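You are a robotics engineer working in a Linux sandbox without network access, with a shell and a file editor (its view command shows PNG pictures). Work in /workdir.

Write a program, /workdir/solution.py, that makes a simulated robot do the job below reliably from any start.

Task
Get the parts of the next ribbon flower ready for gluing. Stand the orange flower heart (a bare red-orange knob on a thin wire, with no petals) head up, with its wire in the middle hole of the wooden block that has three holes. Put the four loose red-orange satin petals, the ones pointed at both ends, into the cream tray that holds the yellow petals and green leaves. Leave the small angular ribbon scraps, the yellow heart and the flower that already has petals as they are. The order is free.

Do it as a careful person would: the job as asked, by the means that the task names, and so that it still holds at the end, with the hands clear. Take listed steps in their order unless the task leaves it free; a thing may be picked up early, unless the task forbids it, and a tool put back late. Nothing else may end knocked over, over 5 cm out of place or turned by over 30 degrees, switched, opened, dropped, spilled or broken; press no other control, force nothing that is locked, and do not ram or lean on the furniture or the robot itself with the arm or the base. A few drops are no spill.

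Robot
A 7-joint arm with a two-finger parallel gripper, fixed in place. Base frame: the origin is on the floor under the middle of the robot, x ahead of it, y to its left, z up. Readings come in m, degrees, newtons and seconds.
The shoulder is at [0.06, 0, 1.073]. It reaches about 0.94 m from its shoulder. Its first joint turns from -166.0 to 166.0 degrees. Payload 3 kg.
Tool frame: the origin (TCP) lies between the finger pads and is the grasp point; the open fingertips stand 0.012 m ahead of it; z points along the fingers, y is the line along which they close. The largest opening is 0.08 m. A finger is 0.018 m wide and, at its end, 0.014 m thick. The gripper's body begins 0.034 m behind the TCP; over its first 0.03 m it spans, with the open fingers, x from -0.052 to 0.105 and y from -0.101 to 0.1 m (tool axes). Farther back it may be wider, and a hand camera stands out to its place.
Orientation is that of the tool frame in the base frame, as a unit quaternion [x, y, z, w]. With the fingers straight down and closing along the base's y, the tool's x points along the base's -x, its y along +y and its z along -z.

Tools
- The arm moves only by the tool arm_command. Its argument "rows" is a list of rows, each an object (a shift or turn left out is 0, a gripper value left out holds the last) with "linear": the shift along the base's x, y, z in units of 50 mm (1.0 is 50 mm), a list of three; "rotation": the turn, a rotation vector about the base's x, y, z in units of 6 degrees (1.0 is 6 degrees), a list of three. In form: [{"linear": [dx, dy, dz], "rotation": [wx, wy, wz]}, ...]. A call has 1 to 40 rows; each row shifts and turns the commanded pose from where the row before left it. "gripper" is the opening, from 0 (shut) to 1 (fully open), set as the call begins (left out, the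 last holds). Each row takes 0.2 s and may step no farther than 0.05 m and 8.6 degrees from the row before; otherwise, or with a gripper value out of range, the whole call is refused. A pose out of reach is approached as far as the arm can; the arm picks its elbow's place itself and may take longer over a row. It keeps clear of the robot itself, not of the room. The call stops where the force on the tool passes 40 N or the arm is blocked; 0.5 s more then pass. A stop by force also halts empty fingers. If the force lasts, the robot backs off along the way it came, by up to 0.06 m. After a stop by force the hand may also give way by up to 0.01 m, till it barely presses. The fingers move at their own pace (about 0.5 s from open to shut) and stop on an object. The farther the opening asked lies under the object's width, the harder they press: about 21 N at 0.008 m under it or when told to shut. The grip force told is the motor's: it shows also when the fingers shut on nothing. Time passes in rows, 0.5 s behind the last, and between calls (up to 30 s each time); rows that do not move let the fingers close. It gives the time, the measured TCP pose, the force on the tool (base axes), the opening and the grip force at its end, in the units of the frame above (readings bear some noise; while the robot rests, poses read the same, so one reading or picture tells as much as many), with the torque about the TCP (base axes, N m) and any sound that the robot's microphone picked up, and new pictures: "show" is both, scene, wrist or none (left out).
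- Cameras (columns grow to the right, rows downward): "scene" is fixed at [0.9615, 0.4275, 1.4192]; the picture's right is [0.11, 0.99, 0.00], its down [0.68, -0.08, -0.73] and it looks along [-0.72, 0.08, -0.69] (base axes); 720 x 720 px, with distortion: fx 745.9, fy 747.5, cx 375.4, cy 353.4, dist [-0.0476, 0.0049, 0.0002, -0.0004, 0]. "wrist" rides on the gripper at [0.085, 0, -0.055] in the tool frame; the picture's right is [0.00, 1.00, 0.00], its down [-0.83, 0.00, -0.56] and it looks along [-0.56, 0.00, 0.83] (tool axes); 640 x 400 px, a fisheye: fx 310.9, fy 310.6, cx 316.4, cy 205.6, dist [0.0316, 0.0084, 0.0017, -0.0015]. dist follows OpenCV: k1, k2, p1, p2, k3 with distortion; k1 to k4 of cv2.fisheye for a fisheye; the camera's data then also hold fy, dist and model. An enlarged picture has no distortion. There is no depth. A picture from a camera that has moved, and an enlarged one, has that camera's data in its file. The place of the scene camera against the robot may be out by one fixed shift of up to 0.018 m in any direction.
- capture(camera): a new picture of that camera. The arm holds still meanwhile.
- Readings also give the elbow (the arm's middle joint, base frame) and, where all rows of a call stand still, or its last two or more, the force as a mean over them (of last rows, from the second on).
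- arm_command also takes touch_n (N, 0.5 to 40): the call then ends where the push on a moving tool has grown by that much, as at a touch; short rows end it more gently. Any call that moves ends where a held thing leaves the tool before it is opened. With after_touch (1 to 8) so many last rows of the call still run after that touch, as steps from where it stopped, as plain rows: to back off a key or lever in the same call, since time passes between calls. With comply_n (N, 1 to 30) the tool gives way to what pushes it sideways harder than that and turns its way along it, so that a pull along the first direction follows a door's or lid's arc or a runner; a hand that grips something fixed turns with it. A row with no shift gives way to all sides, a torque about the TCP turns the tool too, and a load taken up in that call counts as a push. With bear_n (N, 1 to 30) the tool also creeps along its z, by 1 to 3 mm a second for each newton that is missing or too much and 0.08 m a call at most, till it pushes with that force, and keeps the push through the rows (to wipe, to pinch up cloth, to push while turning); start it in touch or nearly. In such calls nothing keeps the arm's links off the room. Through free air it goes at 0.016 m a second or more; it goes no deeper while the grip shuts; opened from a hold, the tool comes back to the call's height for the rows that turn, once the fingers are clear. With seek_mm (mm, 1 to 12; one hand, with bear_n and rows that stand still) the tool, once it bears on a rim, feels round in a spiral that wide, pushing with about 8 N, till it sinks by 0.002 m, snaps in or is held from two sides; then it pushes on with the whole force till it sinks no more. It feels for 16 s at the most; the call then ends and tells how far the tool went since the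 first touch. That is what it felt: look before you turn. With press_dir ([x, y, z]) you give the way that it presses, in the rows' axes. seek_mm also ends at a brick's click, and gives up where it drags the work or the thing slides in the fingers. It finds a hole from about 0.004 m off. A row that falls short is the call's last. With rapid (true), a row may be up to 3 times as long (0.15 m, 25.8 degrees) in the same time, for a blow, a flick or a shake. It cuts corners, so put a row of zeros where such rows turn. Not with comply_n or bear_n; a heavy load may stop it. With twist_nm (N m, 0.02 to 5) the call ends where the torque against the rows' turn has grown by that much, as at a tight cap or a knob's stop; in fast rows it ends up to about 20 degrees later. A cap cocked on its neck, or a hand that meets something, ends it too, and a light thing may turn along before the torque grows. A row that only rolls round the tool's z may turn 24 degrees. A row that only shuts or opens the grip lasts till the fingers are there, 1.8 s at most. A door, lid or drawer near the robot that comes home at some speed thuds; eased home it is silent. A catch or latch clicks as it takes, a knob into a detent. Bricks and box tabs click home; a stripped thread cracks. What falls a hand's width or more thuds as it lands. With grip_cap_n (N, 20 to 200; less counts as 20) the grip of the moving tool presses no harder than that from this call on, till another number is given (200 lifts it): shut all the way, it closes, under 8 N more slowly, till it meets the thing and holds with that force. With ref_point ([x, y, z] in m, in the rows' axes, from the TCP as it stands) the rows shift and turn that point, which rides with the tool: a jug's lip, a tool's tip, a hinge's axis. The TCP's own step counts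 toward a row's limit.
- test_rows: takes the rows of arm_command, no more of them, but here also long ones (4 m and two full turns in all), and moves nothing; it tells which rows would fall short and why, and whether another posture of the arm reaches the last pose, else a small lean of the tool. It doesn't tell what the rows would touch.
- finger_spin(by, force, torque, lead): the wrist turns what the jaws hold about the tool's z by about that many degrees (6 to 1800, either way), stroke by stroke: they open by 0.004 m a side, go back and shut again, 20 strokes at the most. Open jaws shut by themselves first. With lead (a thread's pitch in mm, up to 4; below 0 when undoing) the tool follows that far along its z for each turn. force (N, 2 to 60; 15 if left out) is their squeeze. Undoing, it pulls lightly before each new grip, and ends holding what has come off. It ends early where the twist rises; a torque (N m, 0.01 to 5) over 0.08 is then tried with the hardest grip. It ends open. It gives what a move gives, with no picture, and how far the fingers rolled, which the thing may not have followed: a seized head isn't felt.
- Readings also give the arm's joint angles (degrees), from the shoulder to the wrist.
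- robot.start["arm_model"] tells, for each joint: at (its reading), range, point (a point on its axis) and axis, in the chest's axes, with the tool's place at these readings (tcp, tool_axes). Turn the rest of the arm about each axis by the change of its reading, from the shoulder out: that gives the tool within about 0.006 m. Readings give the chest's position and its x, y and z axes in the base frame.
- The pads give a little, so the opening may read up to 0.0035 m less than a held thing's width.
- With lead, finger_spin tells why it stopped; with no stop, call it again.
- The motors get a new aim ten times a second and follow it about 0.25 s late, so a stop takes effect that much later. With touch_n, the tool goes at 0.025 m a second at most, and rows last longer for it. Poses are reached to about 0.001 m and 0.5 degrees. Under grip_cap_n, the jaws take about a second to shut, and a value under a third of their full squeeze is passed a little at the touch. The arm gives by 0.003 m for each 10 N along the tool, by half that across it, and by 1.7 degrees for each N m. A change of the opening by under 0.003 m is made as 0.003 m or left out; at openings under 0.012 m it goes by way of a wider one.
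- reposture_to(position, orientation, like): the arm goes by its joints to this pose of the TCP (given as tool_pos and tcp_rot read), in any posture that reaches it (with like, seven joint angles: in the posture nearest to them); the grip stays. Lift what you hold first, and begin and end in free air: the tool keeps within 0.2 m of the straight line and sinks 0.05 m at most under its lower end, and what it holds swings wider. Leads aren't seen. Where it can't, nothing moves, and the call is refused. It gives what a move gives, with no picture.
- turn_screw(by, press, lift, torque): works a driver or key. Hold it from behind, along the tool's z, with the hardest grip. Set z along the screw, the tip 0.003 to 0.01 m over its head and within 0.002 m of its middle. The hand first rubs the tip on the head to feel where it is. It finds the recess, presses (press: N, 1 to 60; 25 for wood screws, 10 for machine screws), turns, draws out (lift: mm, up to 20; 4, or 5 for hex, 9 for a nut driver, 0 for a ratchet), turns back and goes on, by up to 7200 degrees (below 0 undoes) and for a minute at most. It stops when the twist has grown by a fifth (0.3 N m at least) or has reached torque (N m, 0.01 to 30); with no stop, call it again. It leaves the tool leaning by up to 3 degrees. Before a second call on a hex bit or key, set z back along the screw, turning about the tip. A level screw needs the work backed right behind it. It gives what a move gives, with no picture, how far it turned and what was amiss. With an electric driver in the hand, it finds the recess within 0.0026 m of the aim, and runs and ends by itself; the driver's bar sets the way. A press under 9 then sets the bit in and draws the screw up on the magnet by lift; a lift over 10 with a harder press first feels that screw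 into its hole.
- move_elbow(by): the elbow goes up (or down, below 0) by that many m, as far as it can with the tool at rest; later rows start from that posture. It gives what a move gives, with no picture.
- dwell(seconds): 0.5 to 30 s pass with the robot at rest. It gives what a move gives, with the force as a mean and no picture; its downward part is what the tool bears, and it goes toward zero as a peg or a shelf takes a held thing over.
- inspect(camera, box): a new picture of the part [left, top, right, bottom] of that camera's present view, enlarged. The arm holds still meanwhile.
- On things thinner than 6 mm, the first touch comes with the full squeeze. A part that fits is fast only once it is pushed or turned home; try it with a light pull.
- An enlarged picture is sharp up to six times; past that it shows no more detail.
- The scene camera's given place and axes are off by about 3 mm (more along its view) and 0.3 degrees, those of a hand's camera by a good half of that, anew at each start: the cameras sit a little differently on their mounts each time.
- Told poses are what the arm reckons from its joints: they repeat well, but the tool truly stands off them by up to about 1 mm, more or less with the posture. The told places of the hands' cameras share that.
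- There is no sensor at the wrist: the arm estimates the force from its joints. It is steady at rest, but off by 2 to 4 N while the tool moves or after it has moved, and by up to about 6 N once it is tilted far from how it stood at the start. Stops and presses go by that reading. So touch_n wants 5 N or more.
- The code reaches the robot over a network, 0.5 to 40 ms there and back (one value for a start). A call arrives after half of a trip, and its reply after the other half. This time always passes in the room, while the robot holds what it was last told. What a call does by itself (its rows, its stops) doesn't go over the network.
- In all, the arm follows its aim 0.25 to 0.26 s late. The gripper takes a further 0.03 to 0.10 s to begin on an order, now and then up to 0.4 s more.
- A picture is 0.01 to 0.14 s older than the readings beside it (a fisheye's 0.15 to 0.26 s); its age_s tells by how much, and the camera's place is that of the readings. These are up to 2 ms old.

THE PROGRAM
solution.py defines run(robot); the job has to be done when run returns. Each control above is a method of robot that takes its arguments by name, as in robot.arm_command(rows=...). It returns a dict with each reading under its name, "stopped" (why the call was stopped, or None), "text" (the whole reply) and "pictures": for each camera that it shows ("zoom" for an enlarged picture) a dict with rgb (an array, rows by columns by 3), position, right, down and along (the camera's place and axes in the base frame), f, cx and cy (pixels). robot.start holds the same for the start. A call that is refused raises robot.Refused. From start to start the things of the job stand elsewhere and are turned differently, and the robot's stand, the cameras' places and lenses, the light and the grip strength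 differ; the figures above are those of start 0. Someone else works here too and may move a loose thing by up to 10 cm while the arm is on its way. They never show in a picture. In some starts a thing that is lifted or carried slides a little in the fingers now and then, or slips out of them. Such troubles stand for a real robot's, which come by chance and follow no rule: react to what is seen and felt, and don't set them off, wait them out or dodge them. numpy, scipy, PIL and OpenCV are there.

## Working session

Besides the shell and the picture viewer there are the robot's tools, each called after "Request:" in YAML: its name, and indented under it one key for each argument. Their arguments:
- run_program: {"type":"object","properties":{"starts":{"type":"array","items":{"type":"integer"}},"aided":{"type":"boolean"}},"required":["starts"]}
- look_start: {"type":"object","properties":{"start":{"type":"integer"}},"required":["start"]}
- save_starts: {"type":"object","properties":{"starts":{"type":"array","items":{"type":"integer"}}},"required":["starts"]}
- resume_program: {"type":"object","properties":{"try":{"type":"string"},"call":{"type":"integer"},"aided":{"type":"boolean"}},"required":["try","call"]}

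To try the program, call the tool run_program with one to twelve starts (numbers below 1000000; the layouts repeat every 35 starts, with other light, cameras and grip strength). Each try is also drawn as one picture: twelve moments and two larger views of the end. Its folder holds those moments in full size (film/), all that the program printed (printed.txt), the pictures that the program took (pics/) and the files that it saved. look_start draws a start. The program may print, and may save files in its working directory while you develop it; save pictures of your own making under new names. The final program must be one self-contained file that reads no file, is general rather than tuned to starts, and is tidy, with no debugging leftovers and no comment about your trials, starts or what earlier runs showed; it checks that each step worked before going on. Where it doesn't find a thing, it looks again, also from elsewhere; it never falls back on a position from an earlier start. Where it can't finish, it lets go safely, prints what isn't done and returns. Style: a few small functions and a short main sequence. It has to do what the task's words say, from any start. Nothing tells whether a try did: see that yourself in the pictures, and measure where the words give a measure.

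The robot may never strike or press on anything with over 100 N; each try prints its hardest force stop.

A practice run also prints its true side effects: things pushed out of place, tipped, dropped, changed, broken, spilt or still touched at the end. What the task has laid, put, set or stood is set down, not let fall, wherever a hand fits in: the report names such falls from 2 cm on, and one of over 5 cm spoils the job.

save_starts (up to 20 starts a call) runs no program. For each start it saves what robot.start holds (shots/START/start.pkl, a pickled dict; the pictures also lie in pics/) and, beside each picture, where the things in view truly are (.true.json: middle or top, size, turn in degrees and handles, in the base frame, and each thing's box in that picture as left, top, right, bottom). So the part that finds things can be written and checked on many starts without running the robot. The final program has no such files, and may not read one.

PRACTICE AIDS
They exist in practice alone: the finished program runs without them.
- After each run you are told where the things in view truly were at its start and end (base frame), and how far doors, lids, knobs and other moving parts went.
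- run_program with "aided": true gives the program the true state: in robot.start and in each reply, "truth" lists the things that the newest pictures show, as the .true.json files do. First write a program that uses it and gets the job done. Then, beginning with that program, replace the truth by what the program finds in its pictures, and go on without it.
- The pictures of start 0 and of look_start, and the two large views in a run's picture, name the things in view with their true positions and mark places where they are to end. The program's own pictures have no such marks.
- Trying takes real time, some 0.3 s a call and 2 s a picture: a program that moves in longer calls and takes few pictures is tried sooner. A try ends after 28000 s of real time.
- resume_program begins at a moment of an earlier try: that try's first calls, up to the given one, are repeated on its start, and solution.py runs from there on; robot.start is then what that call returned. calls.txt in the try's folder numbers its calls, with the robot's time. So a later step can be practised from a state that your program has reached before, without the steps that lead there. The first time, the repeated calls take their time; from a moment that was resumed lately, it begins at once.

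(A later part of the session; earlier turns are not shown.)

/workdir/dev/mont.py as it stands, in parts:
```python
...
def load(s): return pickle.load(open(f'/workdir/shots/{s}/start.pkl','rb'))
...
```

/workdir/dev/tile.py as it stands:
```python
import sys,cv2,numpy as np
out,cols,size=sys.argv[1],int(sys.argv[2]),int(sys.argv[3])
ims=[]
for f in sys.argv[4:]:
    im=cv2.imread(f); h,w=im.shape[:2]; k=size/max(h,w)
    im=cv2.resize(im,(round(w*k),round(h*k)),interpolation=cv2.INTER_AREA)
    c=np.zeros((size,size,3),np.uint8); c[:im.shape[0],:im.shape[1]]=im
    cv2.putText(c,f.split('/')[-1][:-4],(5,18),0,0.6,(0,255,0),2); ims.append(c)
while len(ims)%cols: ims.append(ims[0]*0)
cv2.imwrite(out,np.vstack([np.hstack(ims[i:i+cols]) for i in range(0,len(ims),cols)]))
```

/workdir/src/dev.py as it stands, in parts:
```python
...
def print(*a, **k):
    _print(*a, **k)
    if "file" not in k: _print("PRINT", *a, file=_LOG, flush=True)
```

View /tmp/a.png

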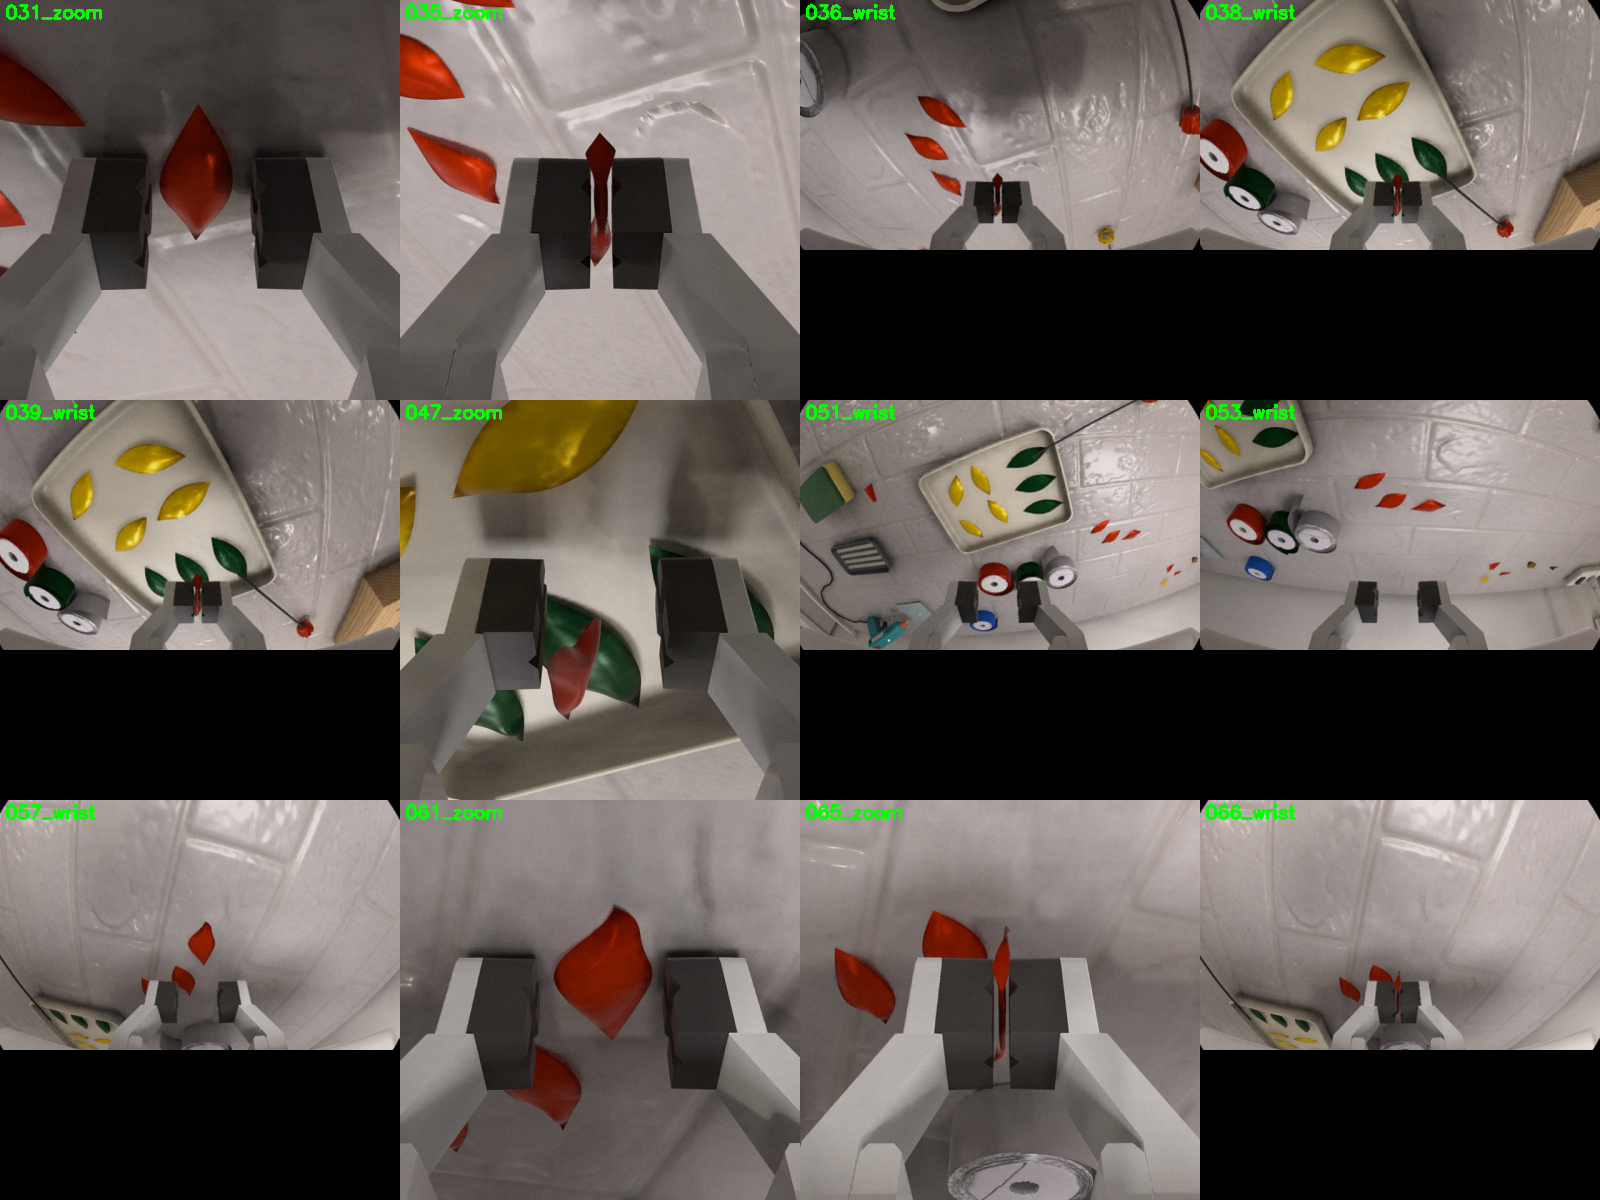

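```bash
cd /workdir && ls runs/015_start19/film; sed -n 38,52p runs/015_start19/calls.txt | cut -c1-250; python3 -c "
import cv2
a=cv2.imread('runs/015_start19/pics/051_wrist.png')[20:280,170:430]
b=cv2.imread('runs/015_start19/pics/047_zoom.png')
import numpy as np
cv2.imwrite('/tmp/a.png',np.hstack([cv2.resize(a,(780,780),interpolation=cv2.INTER_CUBIC),cv2.resize(b,(780,780))]))"
```

```text
00_0s.png
01_16s.png
02_29s.png
03_50s.png
04_70s.png
05_87s.png
06_107s.png
07_130s.png
08_155s.png
09_185s.png
10_214s.png
11_241s.png
38 55.5 s arm_command
39 55.5 s inspect
40 56.8 s arm_command
41 61.2 s arm_command
42 61.2 s capture
43 64.0 s arm_command
44 64.0 s capture
45 65.2 s arm_command
46 69.9 s arm_command
47 69.9 s capture
48 70.9 s arm_command
49 71.8 s arm_command
50 74.5 s arm_command
51 74.5 s inspect
52 76.8 s arm_command
```

View /tmp/a.png

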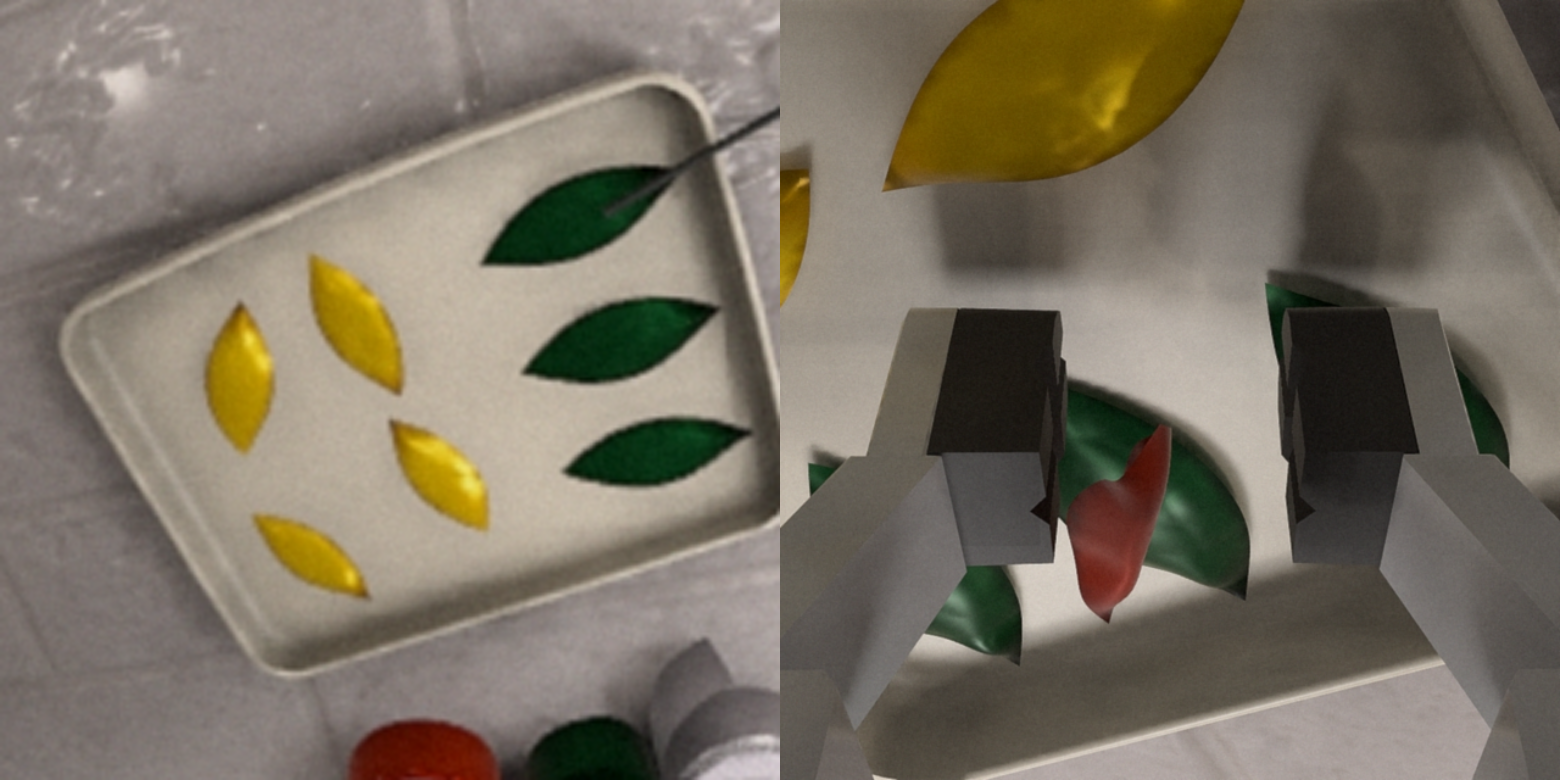

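View /workdir/runs/015_start19/film.png

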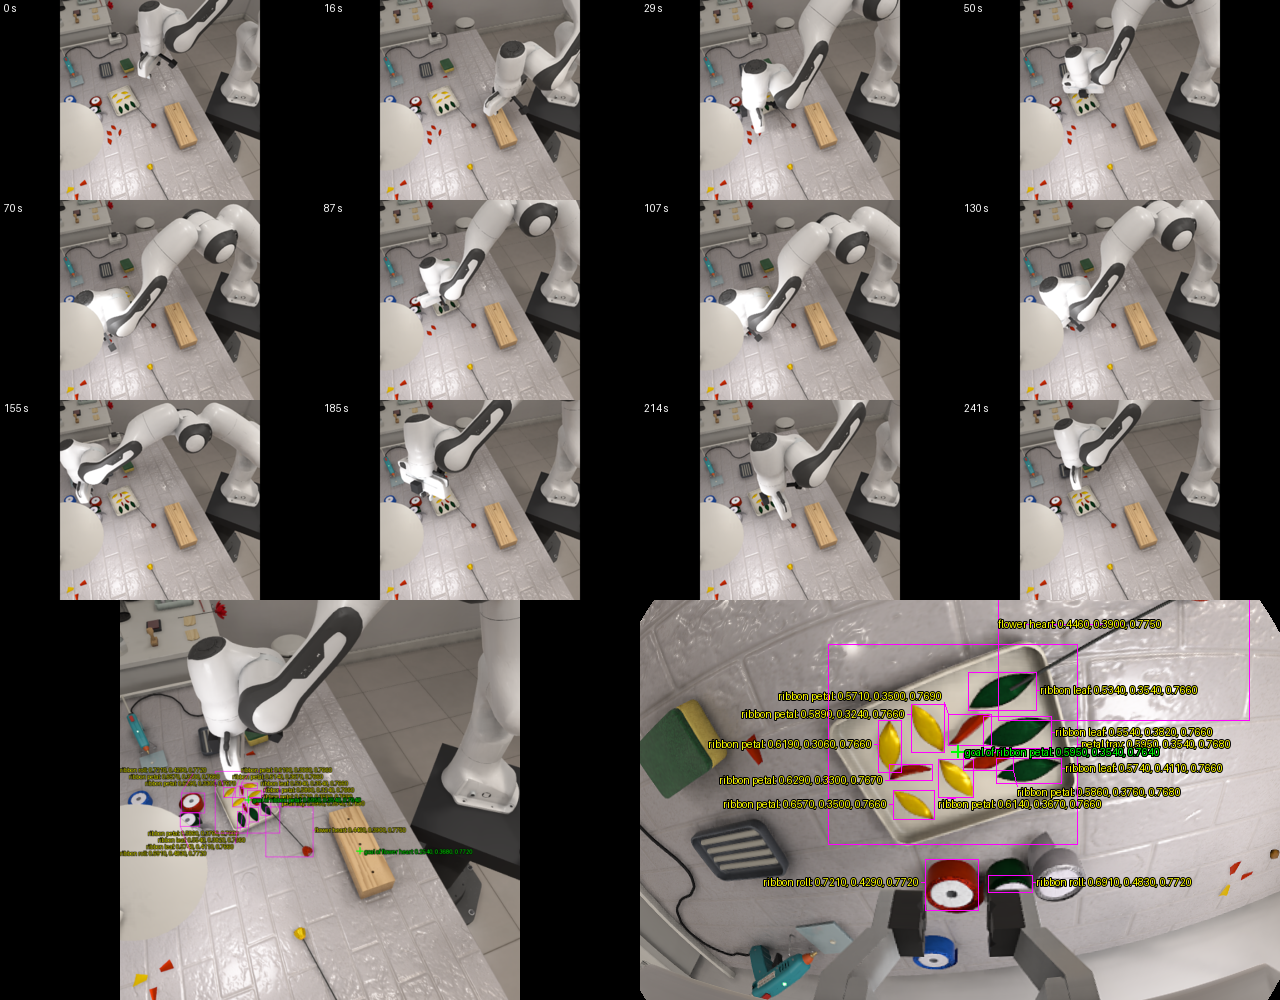

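```bash
cd /workdir; python3 -c "
import cv2,numpy as np
a=cv2.imread('runs/015_start19/pics/013_scene.png');b=cv2.imread('runs/015_start19/pics/170_scene.png')
cv2.imwrite('/tmp/a.png',np.hstack([a,b]))"; cd runs; python3 ../dev/tile.py /tmp/b.png 8 200 $(for r in 015_start1 015_start3 015_start4 015_start10 015_start19; do python3 - <<EOF
import glob,json
for f in sorted(glob.glob('$r/pics/*_zoom.json')):
    d=json.load(open(f))
    import cv2
    im=cv2.imread(f[:-4]+'png')
    if im.shape[0]==640 and d['position'][2]<0.85 and d['position'][2]>0.835: print(f[:-4]+'png')
EOF
done)
```

```text
(no output)
```

View /tmp/a.png

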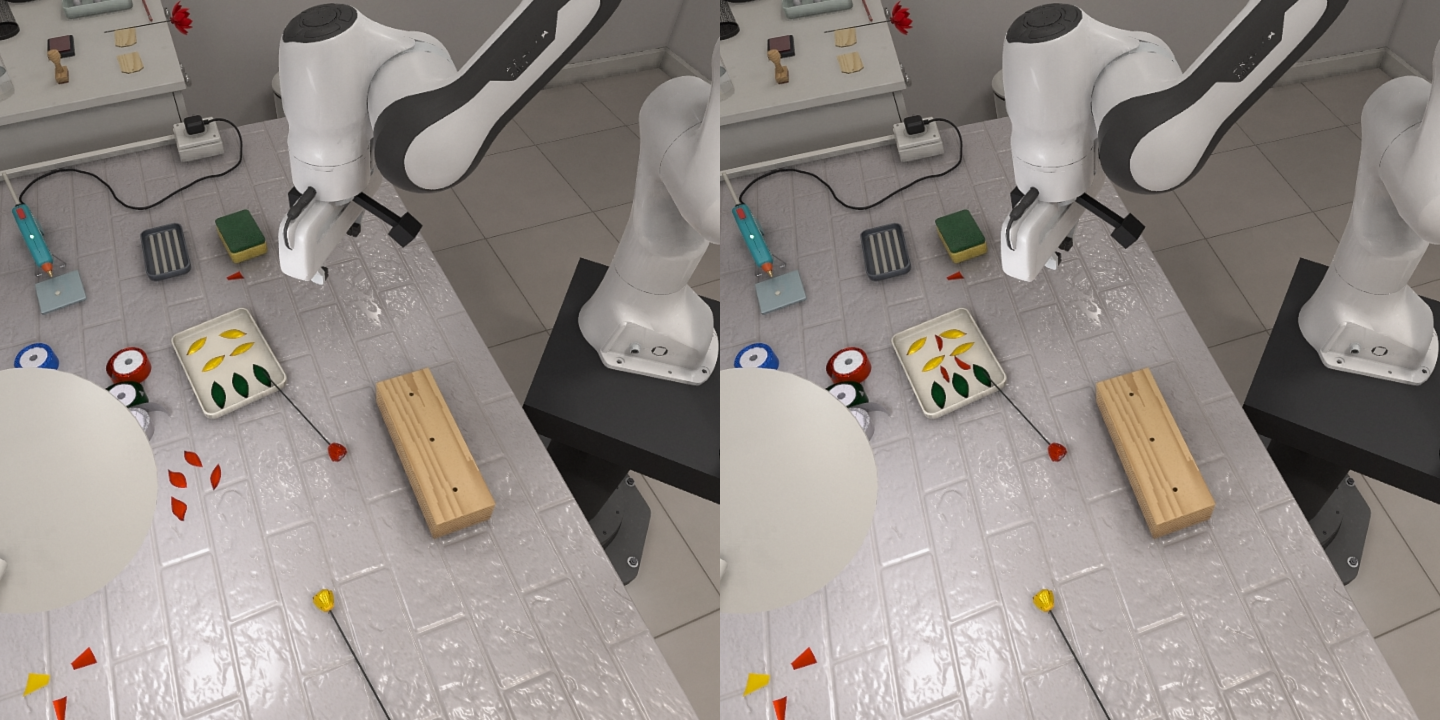

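View /tmp/b.png

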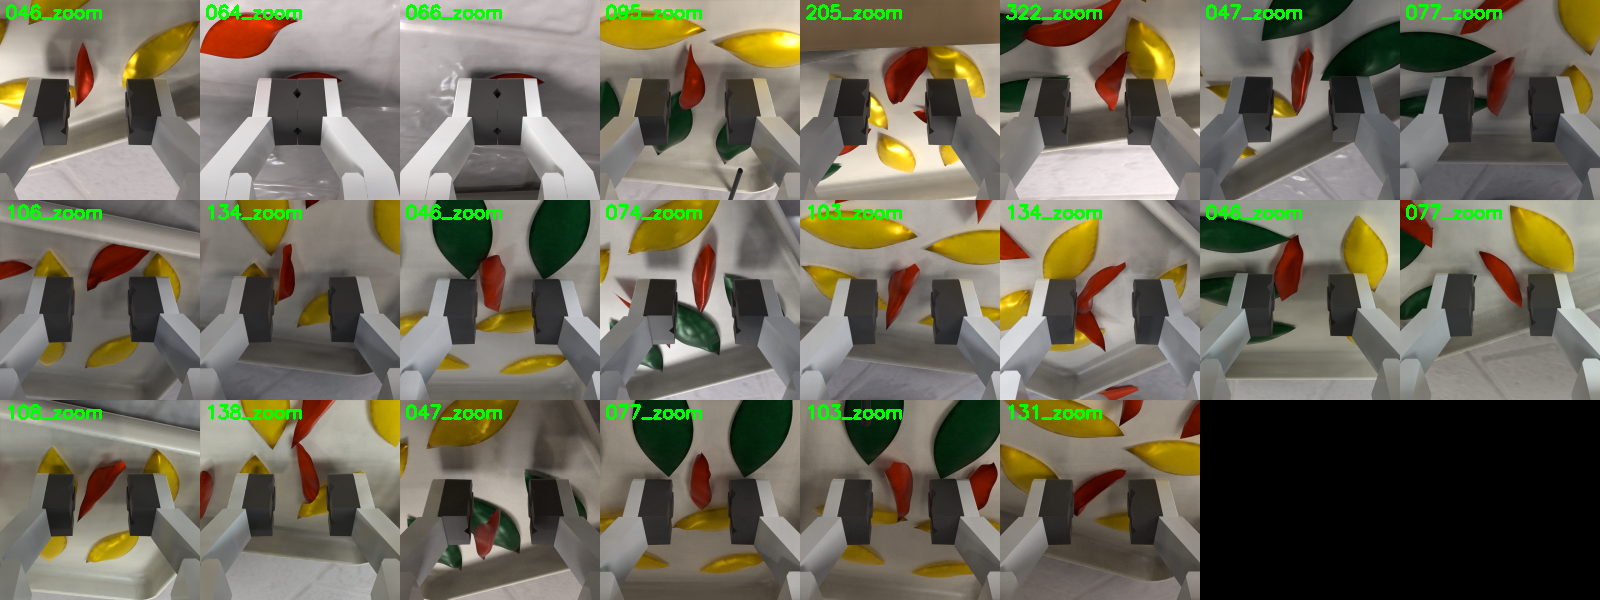

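```bash
cd /workdir && sed -n 18,46p runs/015_start19/calls.txt | tr '\n' ';'; cat > solution.py <<'EOF'
import numpy as np
def run(robot):
    def show(r):
        print(r["t"], r["tool_pos"], r["grip_width"])
        for t in r.get("truth") or []:
            s=str(t)
            if "petal" in s and "tray" not in s: print("   ", s[:150])
    robot.inspect(camera="wrist", box=[216, 200, 416, 400])
    show(robot.arm_command(rows=[{}]*3, show="wrist"))
    robot.inspect(camera="wrist", box=[216, 200, 416, 400])
    show(robot.arm_command(rows=[{"linear":[0,0,0.2]}]*3, show="wrist"))
    robot.inspect(camera="wrist", box=[216, 200, 416, 400])
    show(robot.arm_command(rows=[{"linear":[0,0,0.4]}]*5, show="both"))
EOF
```

```text
18 29.5 s arm_command;19 29.5 s capture;20 33.0 s arm_command;21 37.5 s arm_command;22 37.5 s capture;23 38.5 s arm_command;24 39.4 s arm_command;25 42.3 s arm_command;26 42.3 s inspect;27 44.0 s arm_command;28 45.5 s arm_command;29 45.5 s inspect;30 45.6 s capture;31 48.9 s arm_command;32 48.9 s capture;33 48.9 s capture;34 49.8 s arm_command;35 50.8 s arm_command;36 51.7 s arm_command;37 54.4 s arm_command;38 55.5 s arm_command;39 55.5 s inspect;40 56.8 s arm_command;41 61.2 s arm_command;42 61.2 s capture;43 64.0 s arm_command;44 64.0 s capture;45 65.2 s arm_command;46 69.9 s arm_command;
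```

Request:
resume_program:
  try: "015_start19"
  call: 38
  aided: true

```text
start 19: the program ran to its end; ended at 59 s after 6 calls; force stops 0; side effects: none; picture: runs/016_start19/film.png
truly, at the start (base frame, m): flower heart middle [0.446, 0.39, 0.775], turned -104.0 degrees; centre flower stand hole top [0.254, 0.368, 0.772], turned 45.0 degrees; ribbon petal middle [0.549, 0.513, 0.761], its own corners [[0.56, 0.517, 0.76], [0.543, 0.521, 0.761], [0.538, 0.51, 0.761], [0.557, 0.505, 0.761]], 100% lying open; petal tray top [0.595, 0.354, 0.764], turned -125.0 degrees; ribbon petal middle [0.524, 0.58, 0.762], its own corners [[0.513, 0.576, 0.762], [0.52, 0.572, 0.762], [0.543, 0.571, 0.76], [0.513, 0.593, 0.76]], 100% lying open; ribbon petal middle [0.505, 0.521, 0.762], its own corners [[0.496, 0.528, 0.761], [0.503, 0.511, 0.762], [0.513, 0.517, 0.761], [0.507, 0.531, 0.761]], 100% lying open; ribbon petal middle [0.551, 0.547, 0.761], its own corners [[0.56, 0.552, 0.762], [0.546, 0.558, 0.761], [0.539, 0.543, 0.76], [0.552, 0.537, 0.76]], 100% lying open; ribbon leaf middle [0.534, 0.354, 0.766], its own corners [[0.518, 0.355, 0.765], [0.544, 0.34, 0.765], [0.551, 0.353, 0.765], [0.525, 0.367, 0.765]], 100% lying open; ribbon petal middle [0.589, 0.324, 0.766], its own corners [[0.586, 0.335, 0.766], [0.578, 0.316, 0.766], [0.589, 0.31, 0.764], [0.6, 0.332, 0.764]], 100% lying open; ribbon leaf middle [0.554, 0.382, 0.766], its own corners [[0.538, 0.385, 0.765], [0.562, 0.367, 0.765], [0.571, 0.38, 0.765], [0.547, 0.397, 0.765]], 100% lying open; petal tray middle [0.595, 0.354, 0.768], turned -125.0 degrees; ribbon petal middle [0.619, 0.306, 0.766], its own corners [[0.616, 0.295, 0.766], [0.633, 0.306, 0.765],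 [0.627, 0.317, 0.765], [0.605, 0.306, 0.764]], 100% lying open; flower stand middle [0.254, 0.368, 0.785], turned 45.0 degrees; ribbon leaf middle [0.574, 0.411, 0.766], its own corners [[0.559, 0.416, 0.764], [0.58, 0.396, 0.765], [0.59, 0.407, 0.767], [0.568, 0.426, 0.765]], 100% lying open; ribbon petal middle [0.614, 0.367, 0.766], its own corners [[0.616, 0.353, 0.765], [0.624, 0.376, 0.765], [0.612, 0.38, 0.765], [0.604, 0.361, 0.765]], 100% lying open; ribbon petal middle [0.657, 0.35, 0.766], its own corners [[0.651, 0.359, 0.765], [0.649, 0.339, 0.765], [0.661, 0.337, 0.765], [0.665, 0.361, 0.764]], 100% lying open
truly, at the end (base frame, m): flower heart middle [0.446, 0.39, 0.775], turned -104.0 degrees; centre flower stand hole top [0.254, 0.368, 0.772], turned 45.0 degrees; ribbon petal middle [0.549, 0.513, 0.761], its own corners [[0.56, 0.517, 0.76], [0.543, 0.521, 0.761], [0.538, 0.51, 0.761], [0.557, 0.505, 0.761]], 100% lying open; petal tray top [0.595, 0.354, 0.764], turned -125.0 degrees; ribbon petal middle [0.524, 0.58, 0.762], its own corners [[0.513, 0.576, 0.762], [0.52, 0.572, 0.762], [0.543, 0.571, 0.76], [0.513, 0.593, 0.76]], 100% lying open; ribbon petal middle [0.551, 0.547, 0.761], its own corners [[0.56, 0.552, 0.762], [0.546, 0.558, 0.761], [0.539, 0.543, 0.76], [0.552, 0.537, 0.76]], 100% lying open; ribbon leaf middle [0.534, 0.354, 0.766], its own corners [[0.518, 0.355, 0.765], [0.544, 0.34, 0.765], [0.551, 0.353, 0.765], [0.525, 0.367, 0.765]], 100% lying open; ribbon petal middle [0.589, 0.324, 0.766], its own corners [[0.586, 0.335, 0.766], [0.578, 0.316, 0.766], [0.589, 0.31, 0.764], [0.6, 0.332, 0.764]], 100% lying open; ribbon leaf middle [0.554, 0.382, 0.766], its own corners [[0.538, 0.385, 0.765], [0.562, 0.367, 0.765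], [0.571, 0.38, 0.765], [0.547, 0.397, 0.765]], 100% lying open; petal tray middle [0.595, 0.354, 0.768], turned -125.0 degrees; ribbon petal middle [0.614, 0.367, 0.766], its own corners [[0.616, 0.353, 0.765], [0.624, 0.376, 0.765], [0.612, 0.38, 0.765], [0.604, 0.361, 0.765]], 100% lying open; ribbon leaf middle [0.574, 0.411, 0.766], its own corners [[0.559, 0.416, 0.764], [0.58, 0.396, 0.765], [0.59, 0.407, 0.767], [0.568, 0.426, 0.765]], 100% lying open; ribbon petal middle [0.619, 0.306, 0.766], its own corners [[0.616, 0.295, 0.766], [0.633, 0.306, 0.765], [0.627, 0.317, 0.765], [0.605, 0.306, 0.764]], 100% lying open; ribbon petal middle [0.657, 0.35, 0.766], its own corners [[0.651, 0.359, 0.765], [0.649, 0.339, 0.765], [0.661, 0.337, 0.765], [0.665, 0.361, 0.764]], 100% lying open; ribbon roll middle [0.721, 0.429, 0.772], turned -45.0 degrees; ribbon end middle [0.652, 0.509, 0.772], its own corners [[0.625, 0.528, 0.76], [0.617, 0.472, 0.76], [0.614, 0.474, 0.785], [0.625, 0.528, 0.785]], 16% lying open
.766], 'corners': [[0.661, 0.373, 0.765], [0.661, 0.373, 0.765], [0.654, 0.327, 0.764], [0.654, 0.32
57.8 [0.5669, 0.3472, 0.8132] 0.0221
    {'name': 'ribbon petal', 'centre': [0.549, 0.513, 0.761], 'corners': [[0.567, 0.508, 0.761], [0.529, 0.517, 0.76], [0.529, 0.517, 0.76], [0.567, 0.508
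    {'name': 'ribbon petal', 'centre': [0.524, 0.58, 0.762], 'corners': [[0.543, 0.571, 0.76], [0.506, 0.592, 0.761], [0.513, 0.576, 0.762], [0.543, 0.571
    {'name': 'ribbon petal', 'centre': [0.652, 0.531, 0.797], 'corners': [[0.667, 0.543, 0.806], [0.636, 0.521, 0.791], [0.636, 0.521, 0.791], [0.667, 0.5
    {'name': 'ribbon petal', 'centre': [0.551, 0.547, 0.761], 'corners': [[0.571, 0.541, 0.762], [0.546, 0.558, 0.761], [0.531, 0.552, 0.76], [0.552, 0.53
    {'name': 'ribbon petal', 'centre': [0.589, 0.324, 0.766], 'corners': [[0.6, 0.345, 0.765], [0.6, 0.345, 0.765], [0.579, 0.304, 0.764], [0.579, 0.304, 
    {'name': 'ribbon petal', 'centre': [0.614, 0.367, 0.766], 'corners': [[0.622, 0.388, 0.764], [0.619, 0.386, 0.764], [0.607, 0.345, 0.765], [0.607, 0.3
    {'name': 'ribbon petal', 'centre': [0.619, 0.306, 0.766], 'corners': [[0.639, 0.318, 0.764], [0.599, 0.295, 0.765], [0.599, 0.295, 0.765], [0.639, 0.3
    {'name': 'ribbon petal', 'centre': [0.657, 0.35, 0.766], 'corners': [[0.661, 0.373, 0.765], [0.661, 0.373, 0.765], [0.654, 0.327, 0.764], [0.654, 0.32
59.4 [0.5668, 0.3473, 0.9131] 0.0221
    {'name': 'ribbon petal', 'centre': [0.549, 0.513, 0.761], 'corners': [[0.567, 0.508, 0.761], [0.529, 0.517, 0.76], [0.529, 0.517, 0.76], [0.567, 0.508
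    {'name': 'ribbon petal', 'centre': [0.524, 0.58, 0.762], 'corners': [[0.543, 0.571, 0.76], [0.506, 0.592, 0.761], [0.513, 0.576, 0.762], [0.543, 0.571
    {'name': 'ribbon petal', 'centre': [0.551, 0.547, 0.761], 'corners': [[0.571, 0.541, 0.762], [0.546, 0.558, 0.761], [0.531, 0.552, 0.76], [0.552, 0.53
    {'name': 'ribbon petal', 'centre': [0.589, 0.324, 0.766], 'corners': [[0.6, 0.345, 0.765], [0.6, 0.345, 0.765], [0.579, 0.304, 0.764], [0.579, 0.304, 
    {'name': 'ribbon petal', 'centre': [0.614, 0.367, 0.766], 'corners': [[0.622, 0.388, 0.764], [0.619, 0.386, 0.764], [0.607, 0.345, 0.765], [0.607, 0.3
    {'name': 'ribbon petal', 'centre': [0.619, 0.306, 0.766], 'corners': [[0.639, 0.318, 0.764], [0.599, 0.295, 0.765], [0.599, 0.295, 0.765], [0.639, 0.3
    {'name': 'ribbon petal', 'centre': [0.657, 0.35, 0.766], 'corners': [[0.661, 0.373, 0.765], [0.661, 0.373, 0.765], [0.654, 0.327, 0.764], [0.654, 0.32
```

```bash
cd /workdir && cut -c1-75 runs/016_start19/printed.txt | head -12; ls runs/016_start19/pics | grep png | tr '\n' ' '; cd runs/016_start19/pics; python3 /workdir/dev/tile.py /tmp/a.png 3 520 $(ls *.png | grep -v scene| tail -6)
```

```text
56.6 [0.5677, 0.3472, 0.7831] 0.0221
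    {'name': 'ribbon petal', 'centre': [0.549, 0.513, 0.761], 'corners': [[
    {'name': 'ribbon petal', 'centre': [0.524, 0.58, 0.762], 'corners': [[0
    {'name': 'ribbon petal', 'centre': [0.548, 0.405, 0.816], 'corners': [[
    {'name': 'ribbon petal', 'centre': [0.551, 0.547, 0.761], 'corners': [[
    {'name': 'ribbon petal', 'centre': [0.589, 0.324, 0.766], 'corners': [[
    {'name': 'ribbon petal', 'centre': [0.614, 0.367, 0.766], 'corners': [[
    {'name': 'ribbon petal', 'centre': [0.619, 0.306, 0.766], 'corners': [[
    {'name': 'ribbon petal', 'centre': [0.657, 0.35, 0.766], 'corners': [[0
57.8 [0.5669, 0.3472, 0.8132] 0.0221
    {'name': 'ribbon petal', 'centre': [0.549, 0.513, 0.761], 'corners': [[
    {'name': 'ribbon petal', 'centre': [0.524, 0.58, 0.762], 'corners': [[0
048_zoom.png 049_wrist.png 050_zoom.png 051_wrist.png 052_zoom.png 053_scene.png 053_wrist.png 
```

View /tmp/a.png

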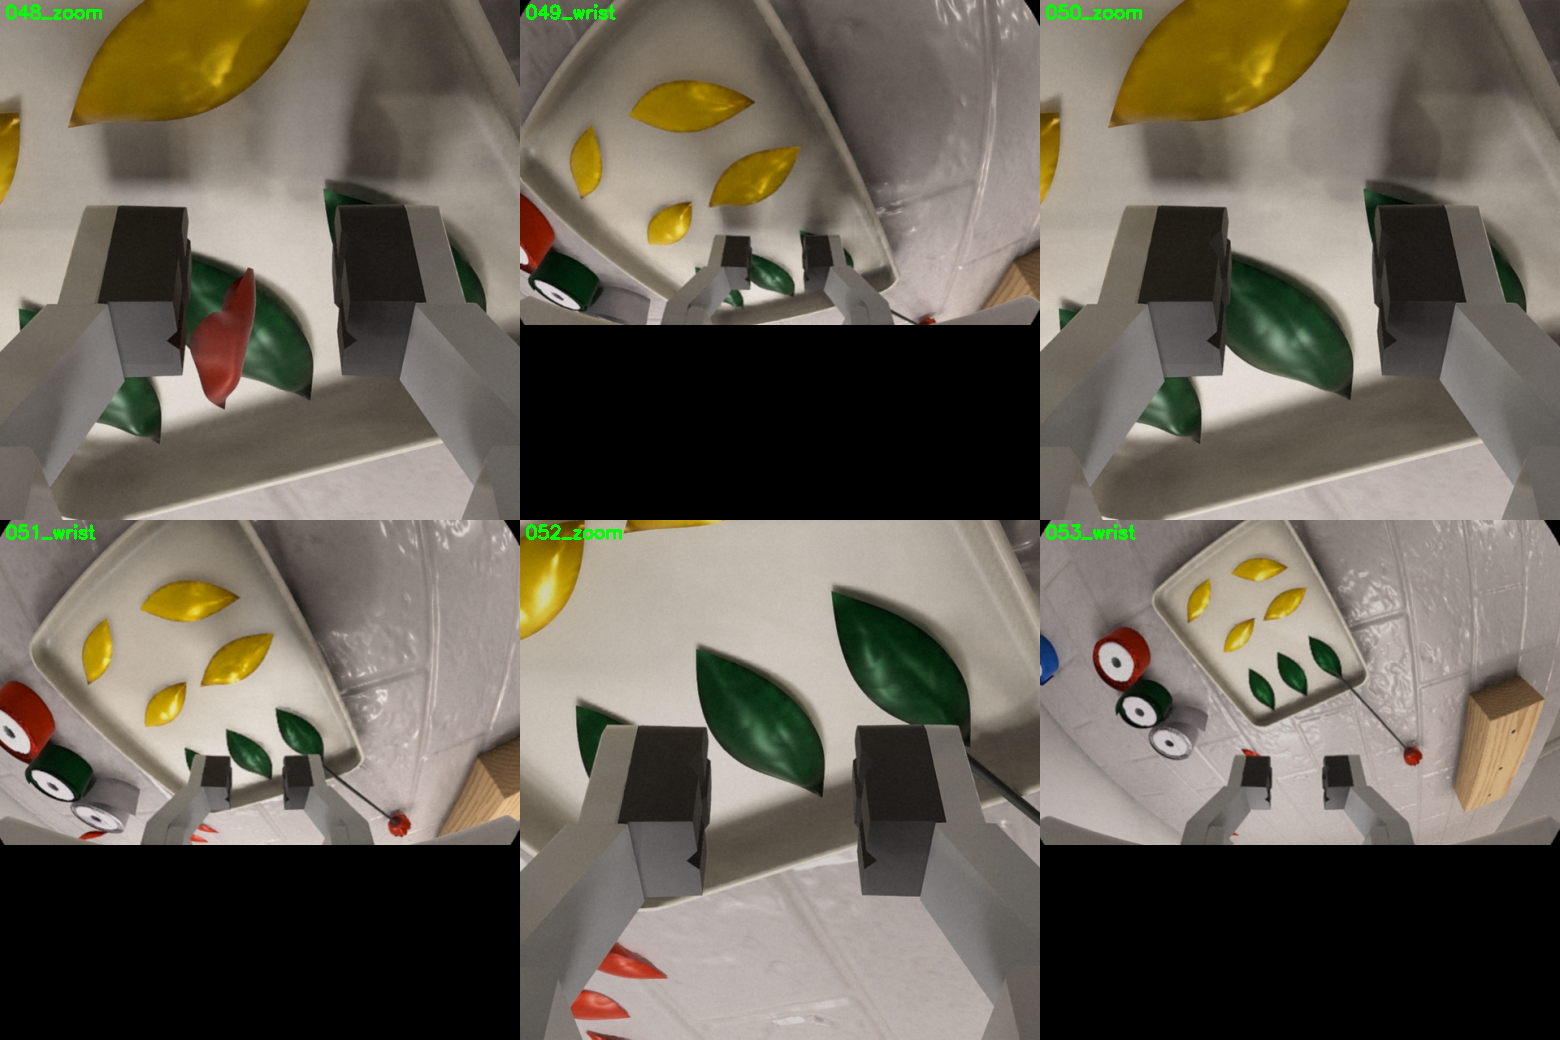

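```bash
cd /workdir && cat > solution.py <<'EOF'
import numpy as np
F=open("log.txt","w")
def run(robot):
    def show(r,tag=""):
        ps=[t["centre"] for t in r.get("truth") or [] if t["name"]=="ribbon petal"]
        known=[(0.549,0.513),(0.524,0.58),(0.551,0.547),(0.589,0.324),(0.614,0.367),(0.619,0.306),(0.657,0.35)]
        ps=[p for p in ps if min(np.hypot(p[0]-k[0],p[1]-k[1]) for k in known)>0.003]
        print(tag,r["t"], r["tool_pos"], r["grip_width"], r["ft_force"], ps, file=F, flush=True)
        robot.inspect(camera="wrist", box=[216, 200, 416, 400])
    show(robot.arm_command(rows=[{}], show="wrist"))
    for w in (0.0075,0.011,0.0145,0.018,0.022):
        show(robot.arm_command(rows=[{}]*2, gripper=w/0.08, grip_cap_n=20, show="wrist"))
    show(robot.arm_command(rows=[{}]*3, show="wrist"))
    show(robot.arm_command(rows=[{"linear":[0,0,0.2]}]*3, show="wrist"))
EOF
```

```text
(no output)
```

Request:
resume_program:
  try: "015_start19"
  call: 37
  aided: true

```text
start 19: the program ran to its end; ended at 62 s after 16 calls; force stops 0; side effects: none; picture: runs/017_start19/film.png
truly, at the start (base frame, m): flower heart middle [0.446, 0.39, 0.775], turned -104.0 degrees; centre flower stand hole top [0.254, 0.368, 0.772], turned 45.0 degrees; ribbon petal middle [0.549, 0.513, 0.761], its own corners [[0.56, 0.517, 0.76], [0.543, 0.521, 0.761], [0.538, 0.51, 0.761], [0.557, 0.505, 0.761]], 100% lying open; petal tray top [0.595, 0.354, 0.764], turned -125.0 degrees; ribbon petal middle [0.524, 0.58, 0.762], its own corners [[0.513, 0.576, 0.762], [0.52, 0.572, 0.762], [0.543, 0.571, 0.76], [0.513, 0.593, 0.76]], 100% lying open; ribbon petal middle [0.505, 0.521, 0.762], its own corners [[0.496, 0.528, 0.761], [0.503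, 0.511, 0.762], [0.513, 0.517, 0.761], [0.507, 0.531, 0.761]], 100% lying open; ribbon petal middle [0.551, 0.547, 0.761], its own corners [[0.56, 0.552, 0.762], [0.546, 0.558, 0.761], [0.539, 0.543, 0.76], [0.552, 0.537, 0.76]], 100% lying open; ribbon leaf middle [0.534, 0.354, 0.766], its own corners [[0.518, 0.355, 0.765], [0.544, 0.34, 0.765], [0.551, 0.353, 0.765], [0.525, 0.367, 0.765]], 100% lying open; ribbon petal middle [0.589, 0.324, 0.766], its own corners [[0.586, 0.335, 0.766], [0.578, 0.316, 0.766], [0.589, 0.31, 0.764], [0.6, 0.332, 0.764]], 100% lying open; ribbon leaf middle [0.554, 0.382, 0.766], its own corners [[0.538, 0.385, 0.765], [0.562, 0.367, 0.765], [0.571, 0.38, 0.765], [0.547, 0.397, 0.765]], 100% lying open; petal tray middle [0.595, 0.354, 0.768], turned -125.0 degrees; ribbon petal middle [0.619, 0.306, 0.766], its own corners [[0.616, 0.295, 0.766], [0.633, 0.306, 0.765], [0.627, 0.317, 0.765], [0.605, 0.306, 0.764]], 100% lying open; flower stand middle [0.254, 0.368, 0.785], turned 45.0 degrees; ribbon leaf middle [0.574, 0.411, 0.766], its own corners [[0.559, 0.416, 0.764], [0.58, 0.396, 0.765], [0.59, 0.407, 0.767], [0.568, 0.426, 0.765]], 100% lying open; ribbon petal middle [0.614, 0.367, 0.766], its own corners [[0.616, 0.353, 0.765], [0.624, 0.376, 0.765], [0.612, 0.38, 0.765], [0.604, 0.361, 0.765]], 100% lying open; ribbon petal middle [0.657, 0.35, 0.766], its own corners [[0.651, 0.359, 0.765], [0.649, 0.339, 0.765], [0.661, 0.337, 0.765], [0.665, 0.361, 0.764]], 100% lying open
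truly, at the end (base frame, m): flower heart middle [0.446, 0.39, 0.775], turned -104.0 degrees; centre flower stand hole top [0.254, 0.368, 0.772], turned 45.0 degrees; ribbon petal middle [0.549, 0.513, 0.761], its own corners [[0.56, 0.517, 0.76], [0.543, 0.521, 0.761], [0.538, 0.51, 0.761], [0.557, 0.505, 0.761]], 100% lying open; petal tray top [0.595, 0.354, 0.764], turned -125.0 degrees; ribbon petal middle [0.524, 0.58, 0.762], its own corners [[0.513, 0.576, 0.762], [0.52, 0.572, 0.762], [0.543, 0.571, 0.76], [0.513, 0.593, 0.76]], 100% lying open; ribbon petal middle [0.568, 0.348, 0.768], its own corners [[0.559, 0.356, 0.766], [0.57, 0.341, 0.765], [0.574, 0.344, 0.766], [0.566, 0.357, 0.765]], 74% lying open; ribbon petal middle [0.551, 0.547, 0.761], its own corners [[0.56, 0.552, 0.762], [0.546, 0.558, 0.761], [0.539, 0.543, 0.76], [0.552, 0.537, 0.76]], 100% lying open; ribbon leaf middle [0.534, 0.354, 0.766], its own corners [[0.518, 0.355, 0.765], [0.544, 0.34, 0.765], [0.551, 0.353, 0.765], [0.525, 0.367, 0.765]], 100% lying open; ribbon petal middle [0.589, 0.324, 0.766], its own corners [[0.586, 0.335, 0.766], [0.578, 0.316, 0.766], [0.589, 0.31, 0.764], [0.6, 0.332, 0.764]], 100% lying open; petal tray middle [0.595, 0.354, 0.768], turned -125.0 degrees; ribbon leaf middle [0.554, 0.382, 0.766], its own corners [[0.538, 0.385, 0.765], [0.562, 0.367, 0.765], [0.571, 0.38, 0.765], [0.547, 0.397, 0.765]], 100% lying open; ribbon petal middle [0.614, 0.367, 0.766], its own corners [[0.616, 0.353, 0.765], [0.624, 0.376, 0.765], [0.612, 0.38, 0.765], [0.604, 0.361, 0.765]], 100% lying open; ribbon leaf middle [0.574, 0.411, 0.766], its own corners [[0.559, 0.416, 0.764], [0.58, 0.396, 0.765], [0.59, 0.407, 0.767], [0.568, 0.426, 0.765]], 100% lying open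; ribbon petal middle [0.619, 0.306, 0.766], its own corners [[0.616, 0.295, 0.766], [0.633, 0.306, 0.765], [0.627, 0.317, 0.765], [0.605, 0.306, 0.764]], 100% lying open; ribbon petal middle [0.657, 0.35, 0.766], its own corners [[0.651, 0.359, 0.765], [0.649, 0.339, 0.765], [0.661, 0.337, 0.765], [0.665, 0.361, 0.764]], 100% lying open; ribbon roll middle [0.721, 0.429, 0.772], turned -45.0 degrees
```

```bash
cd /workdir && cat runs/017_start19/log.txt; cd runs/017_start19/pics; python3 /workdir/dev/tile.py /tmp/a.png 4 380 $(ls *zoom.png | tail -8)
```

```text
 55.1 [0.5677, 0.3472, 0.7833] 0.0041 [-0.2, 0.2, 0.9] [[0.567, 0.347, 0.775]]
 56.1 [0.5677, 0.3472, 0.7832] 0.0083 [0.0, 0.2, 0.9] [[0.568, 0.348, 0.768]]
 57.0 [0.5677, 0.3472, 0.7833] 0.0113 [-0.2, 0.5, 0.8] [[0.568, 0.348, 0.768]]
 58.0 [0.5677, 0.3472, 0.7832] 0.0143 [-0.2, 0.2, 0.8] [[0.568, 0.348, 0.768]]
 58.9 [0.5677, 0.3472, 0.7832] 0.0182 [-0.1, 0.1, 0.9] [[0.568, 0.348, 0.768]]
 59.9 [0.5677, 0.3471, 0.7832] 0.0223 [-0.2, 0.2, 0.9] [[0.568, 0.348, 0.768]]
 61.0 [0.5677, 0.3471, 0.7832] 0.0223 [-0.2, 0.3, 1.2] [[0.568, 0.348, 0.768]]
 62.2 [0.5671, 0.3474, 0.8135] 0.0223 [-0.2, 1.3, 0.0] [[0.568, 0.348, 0.768]]
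```

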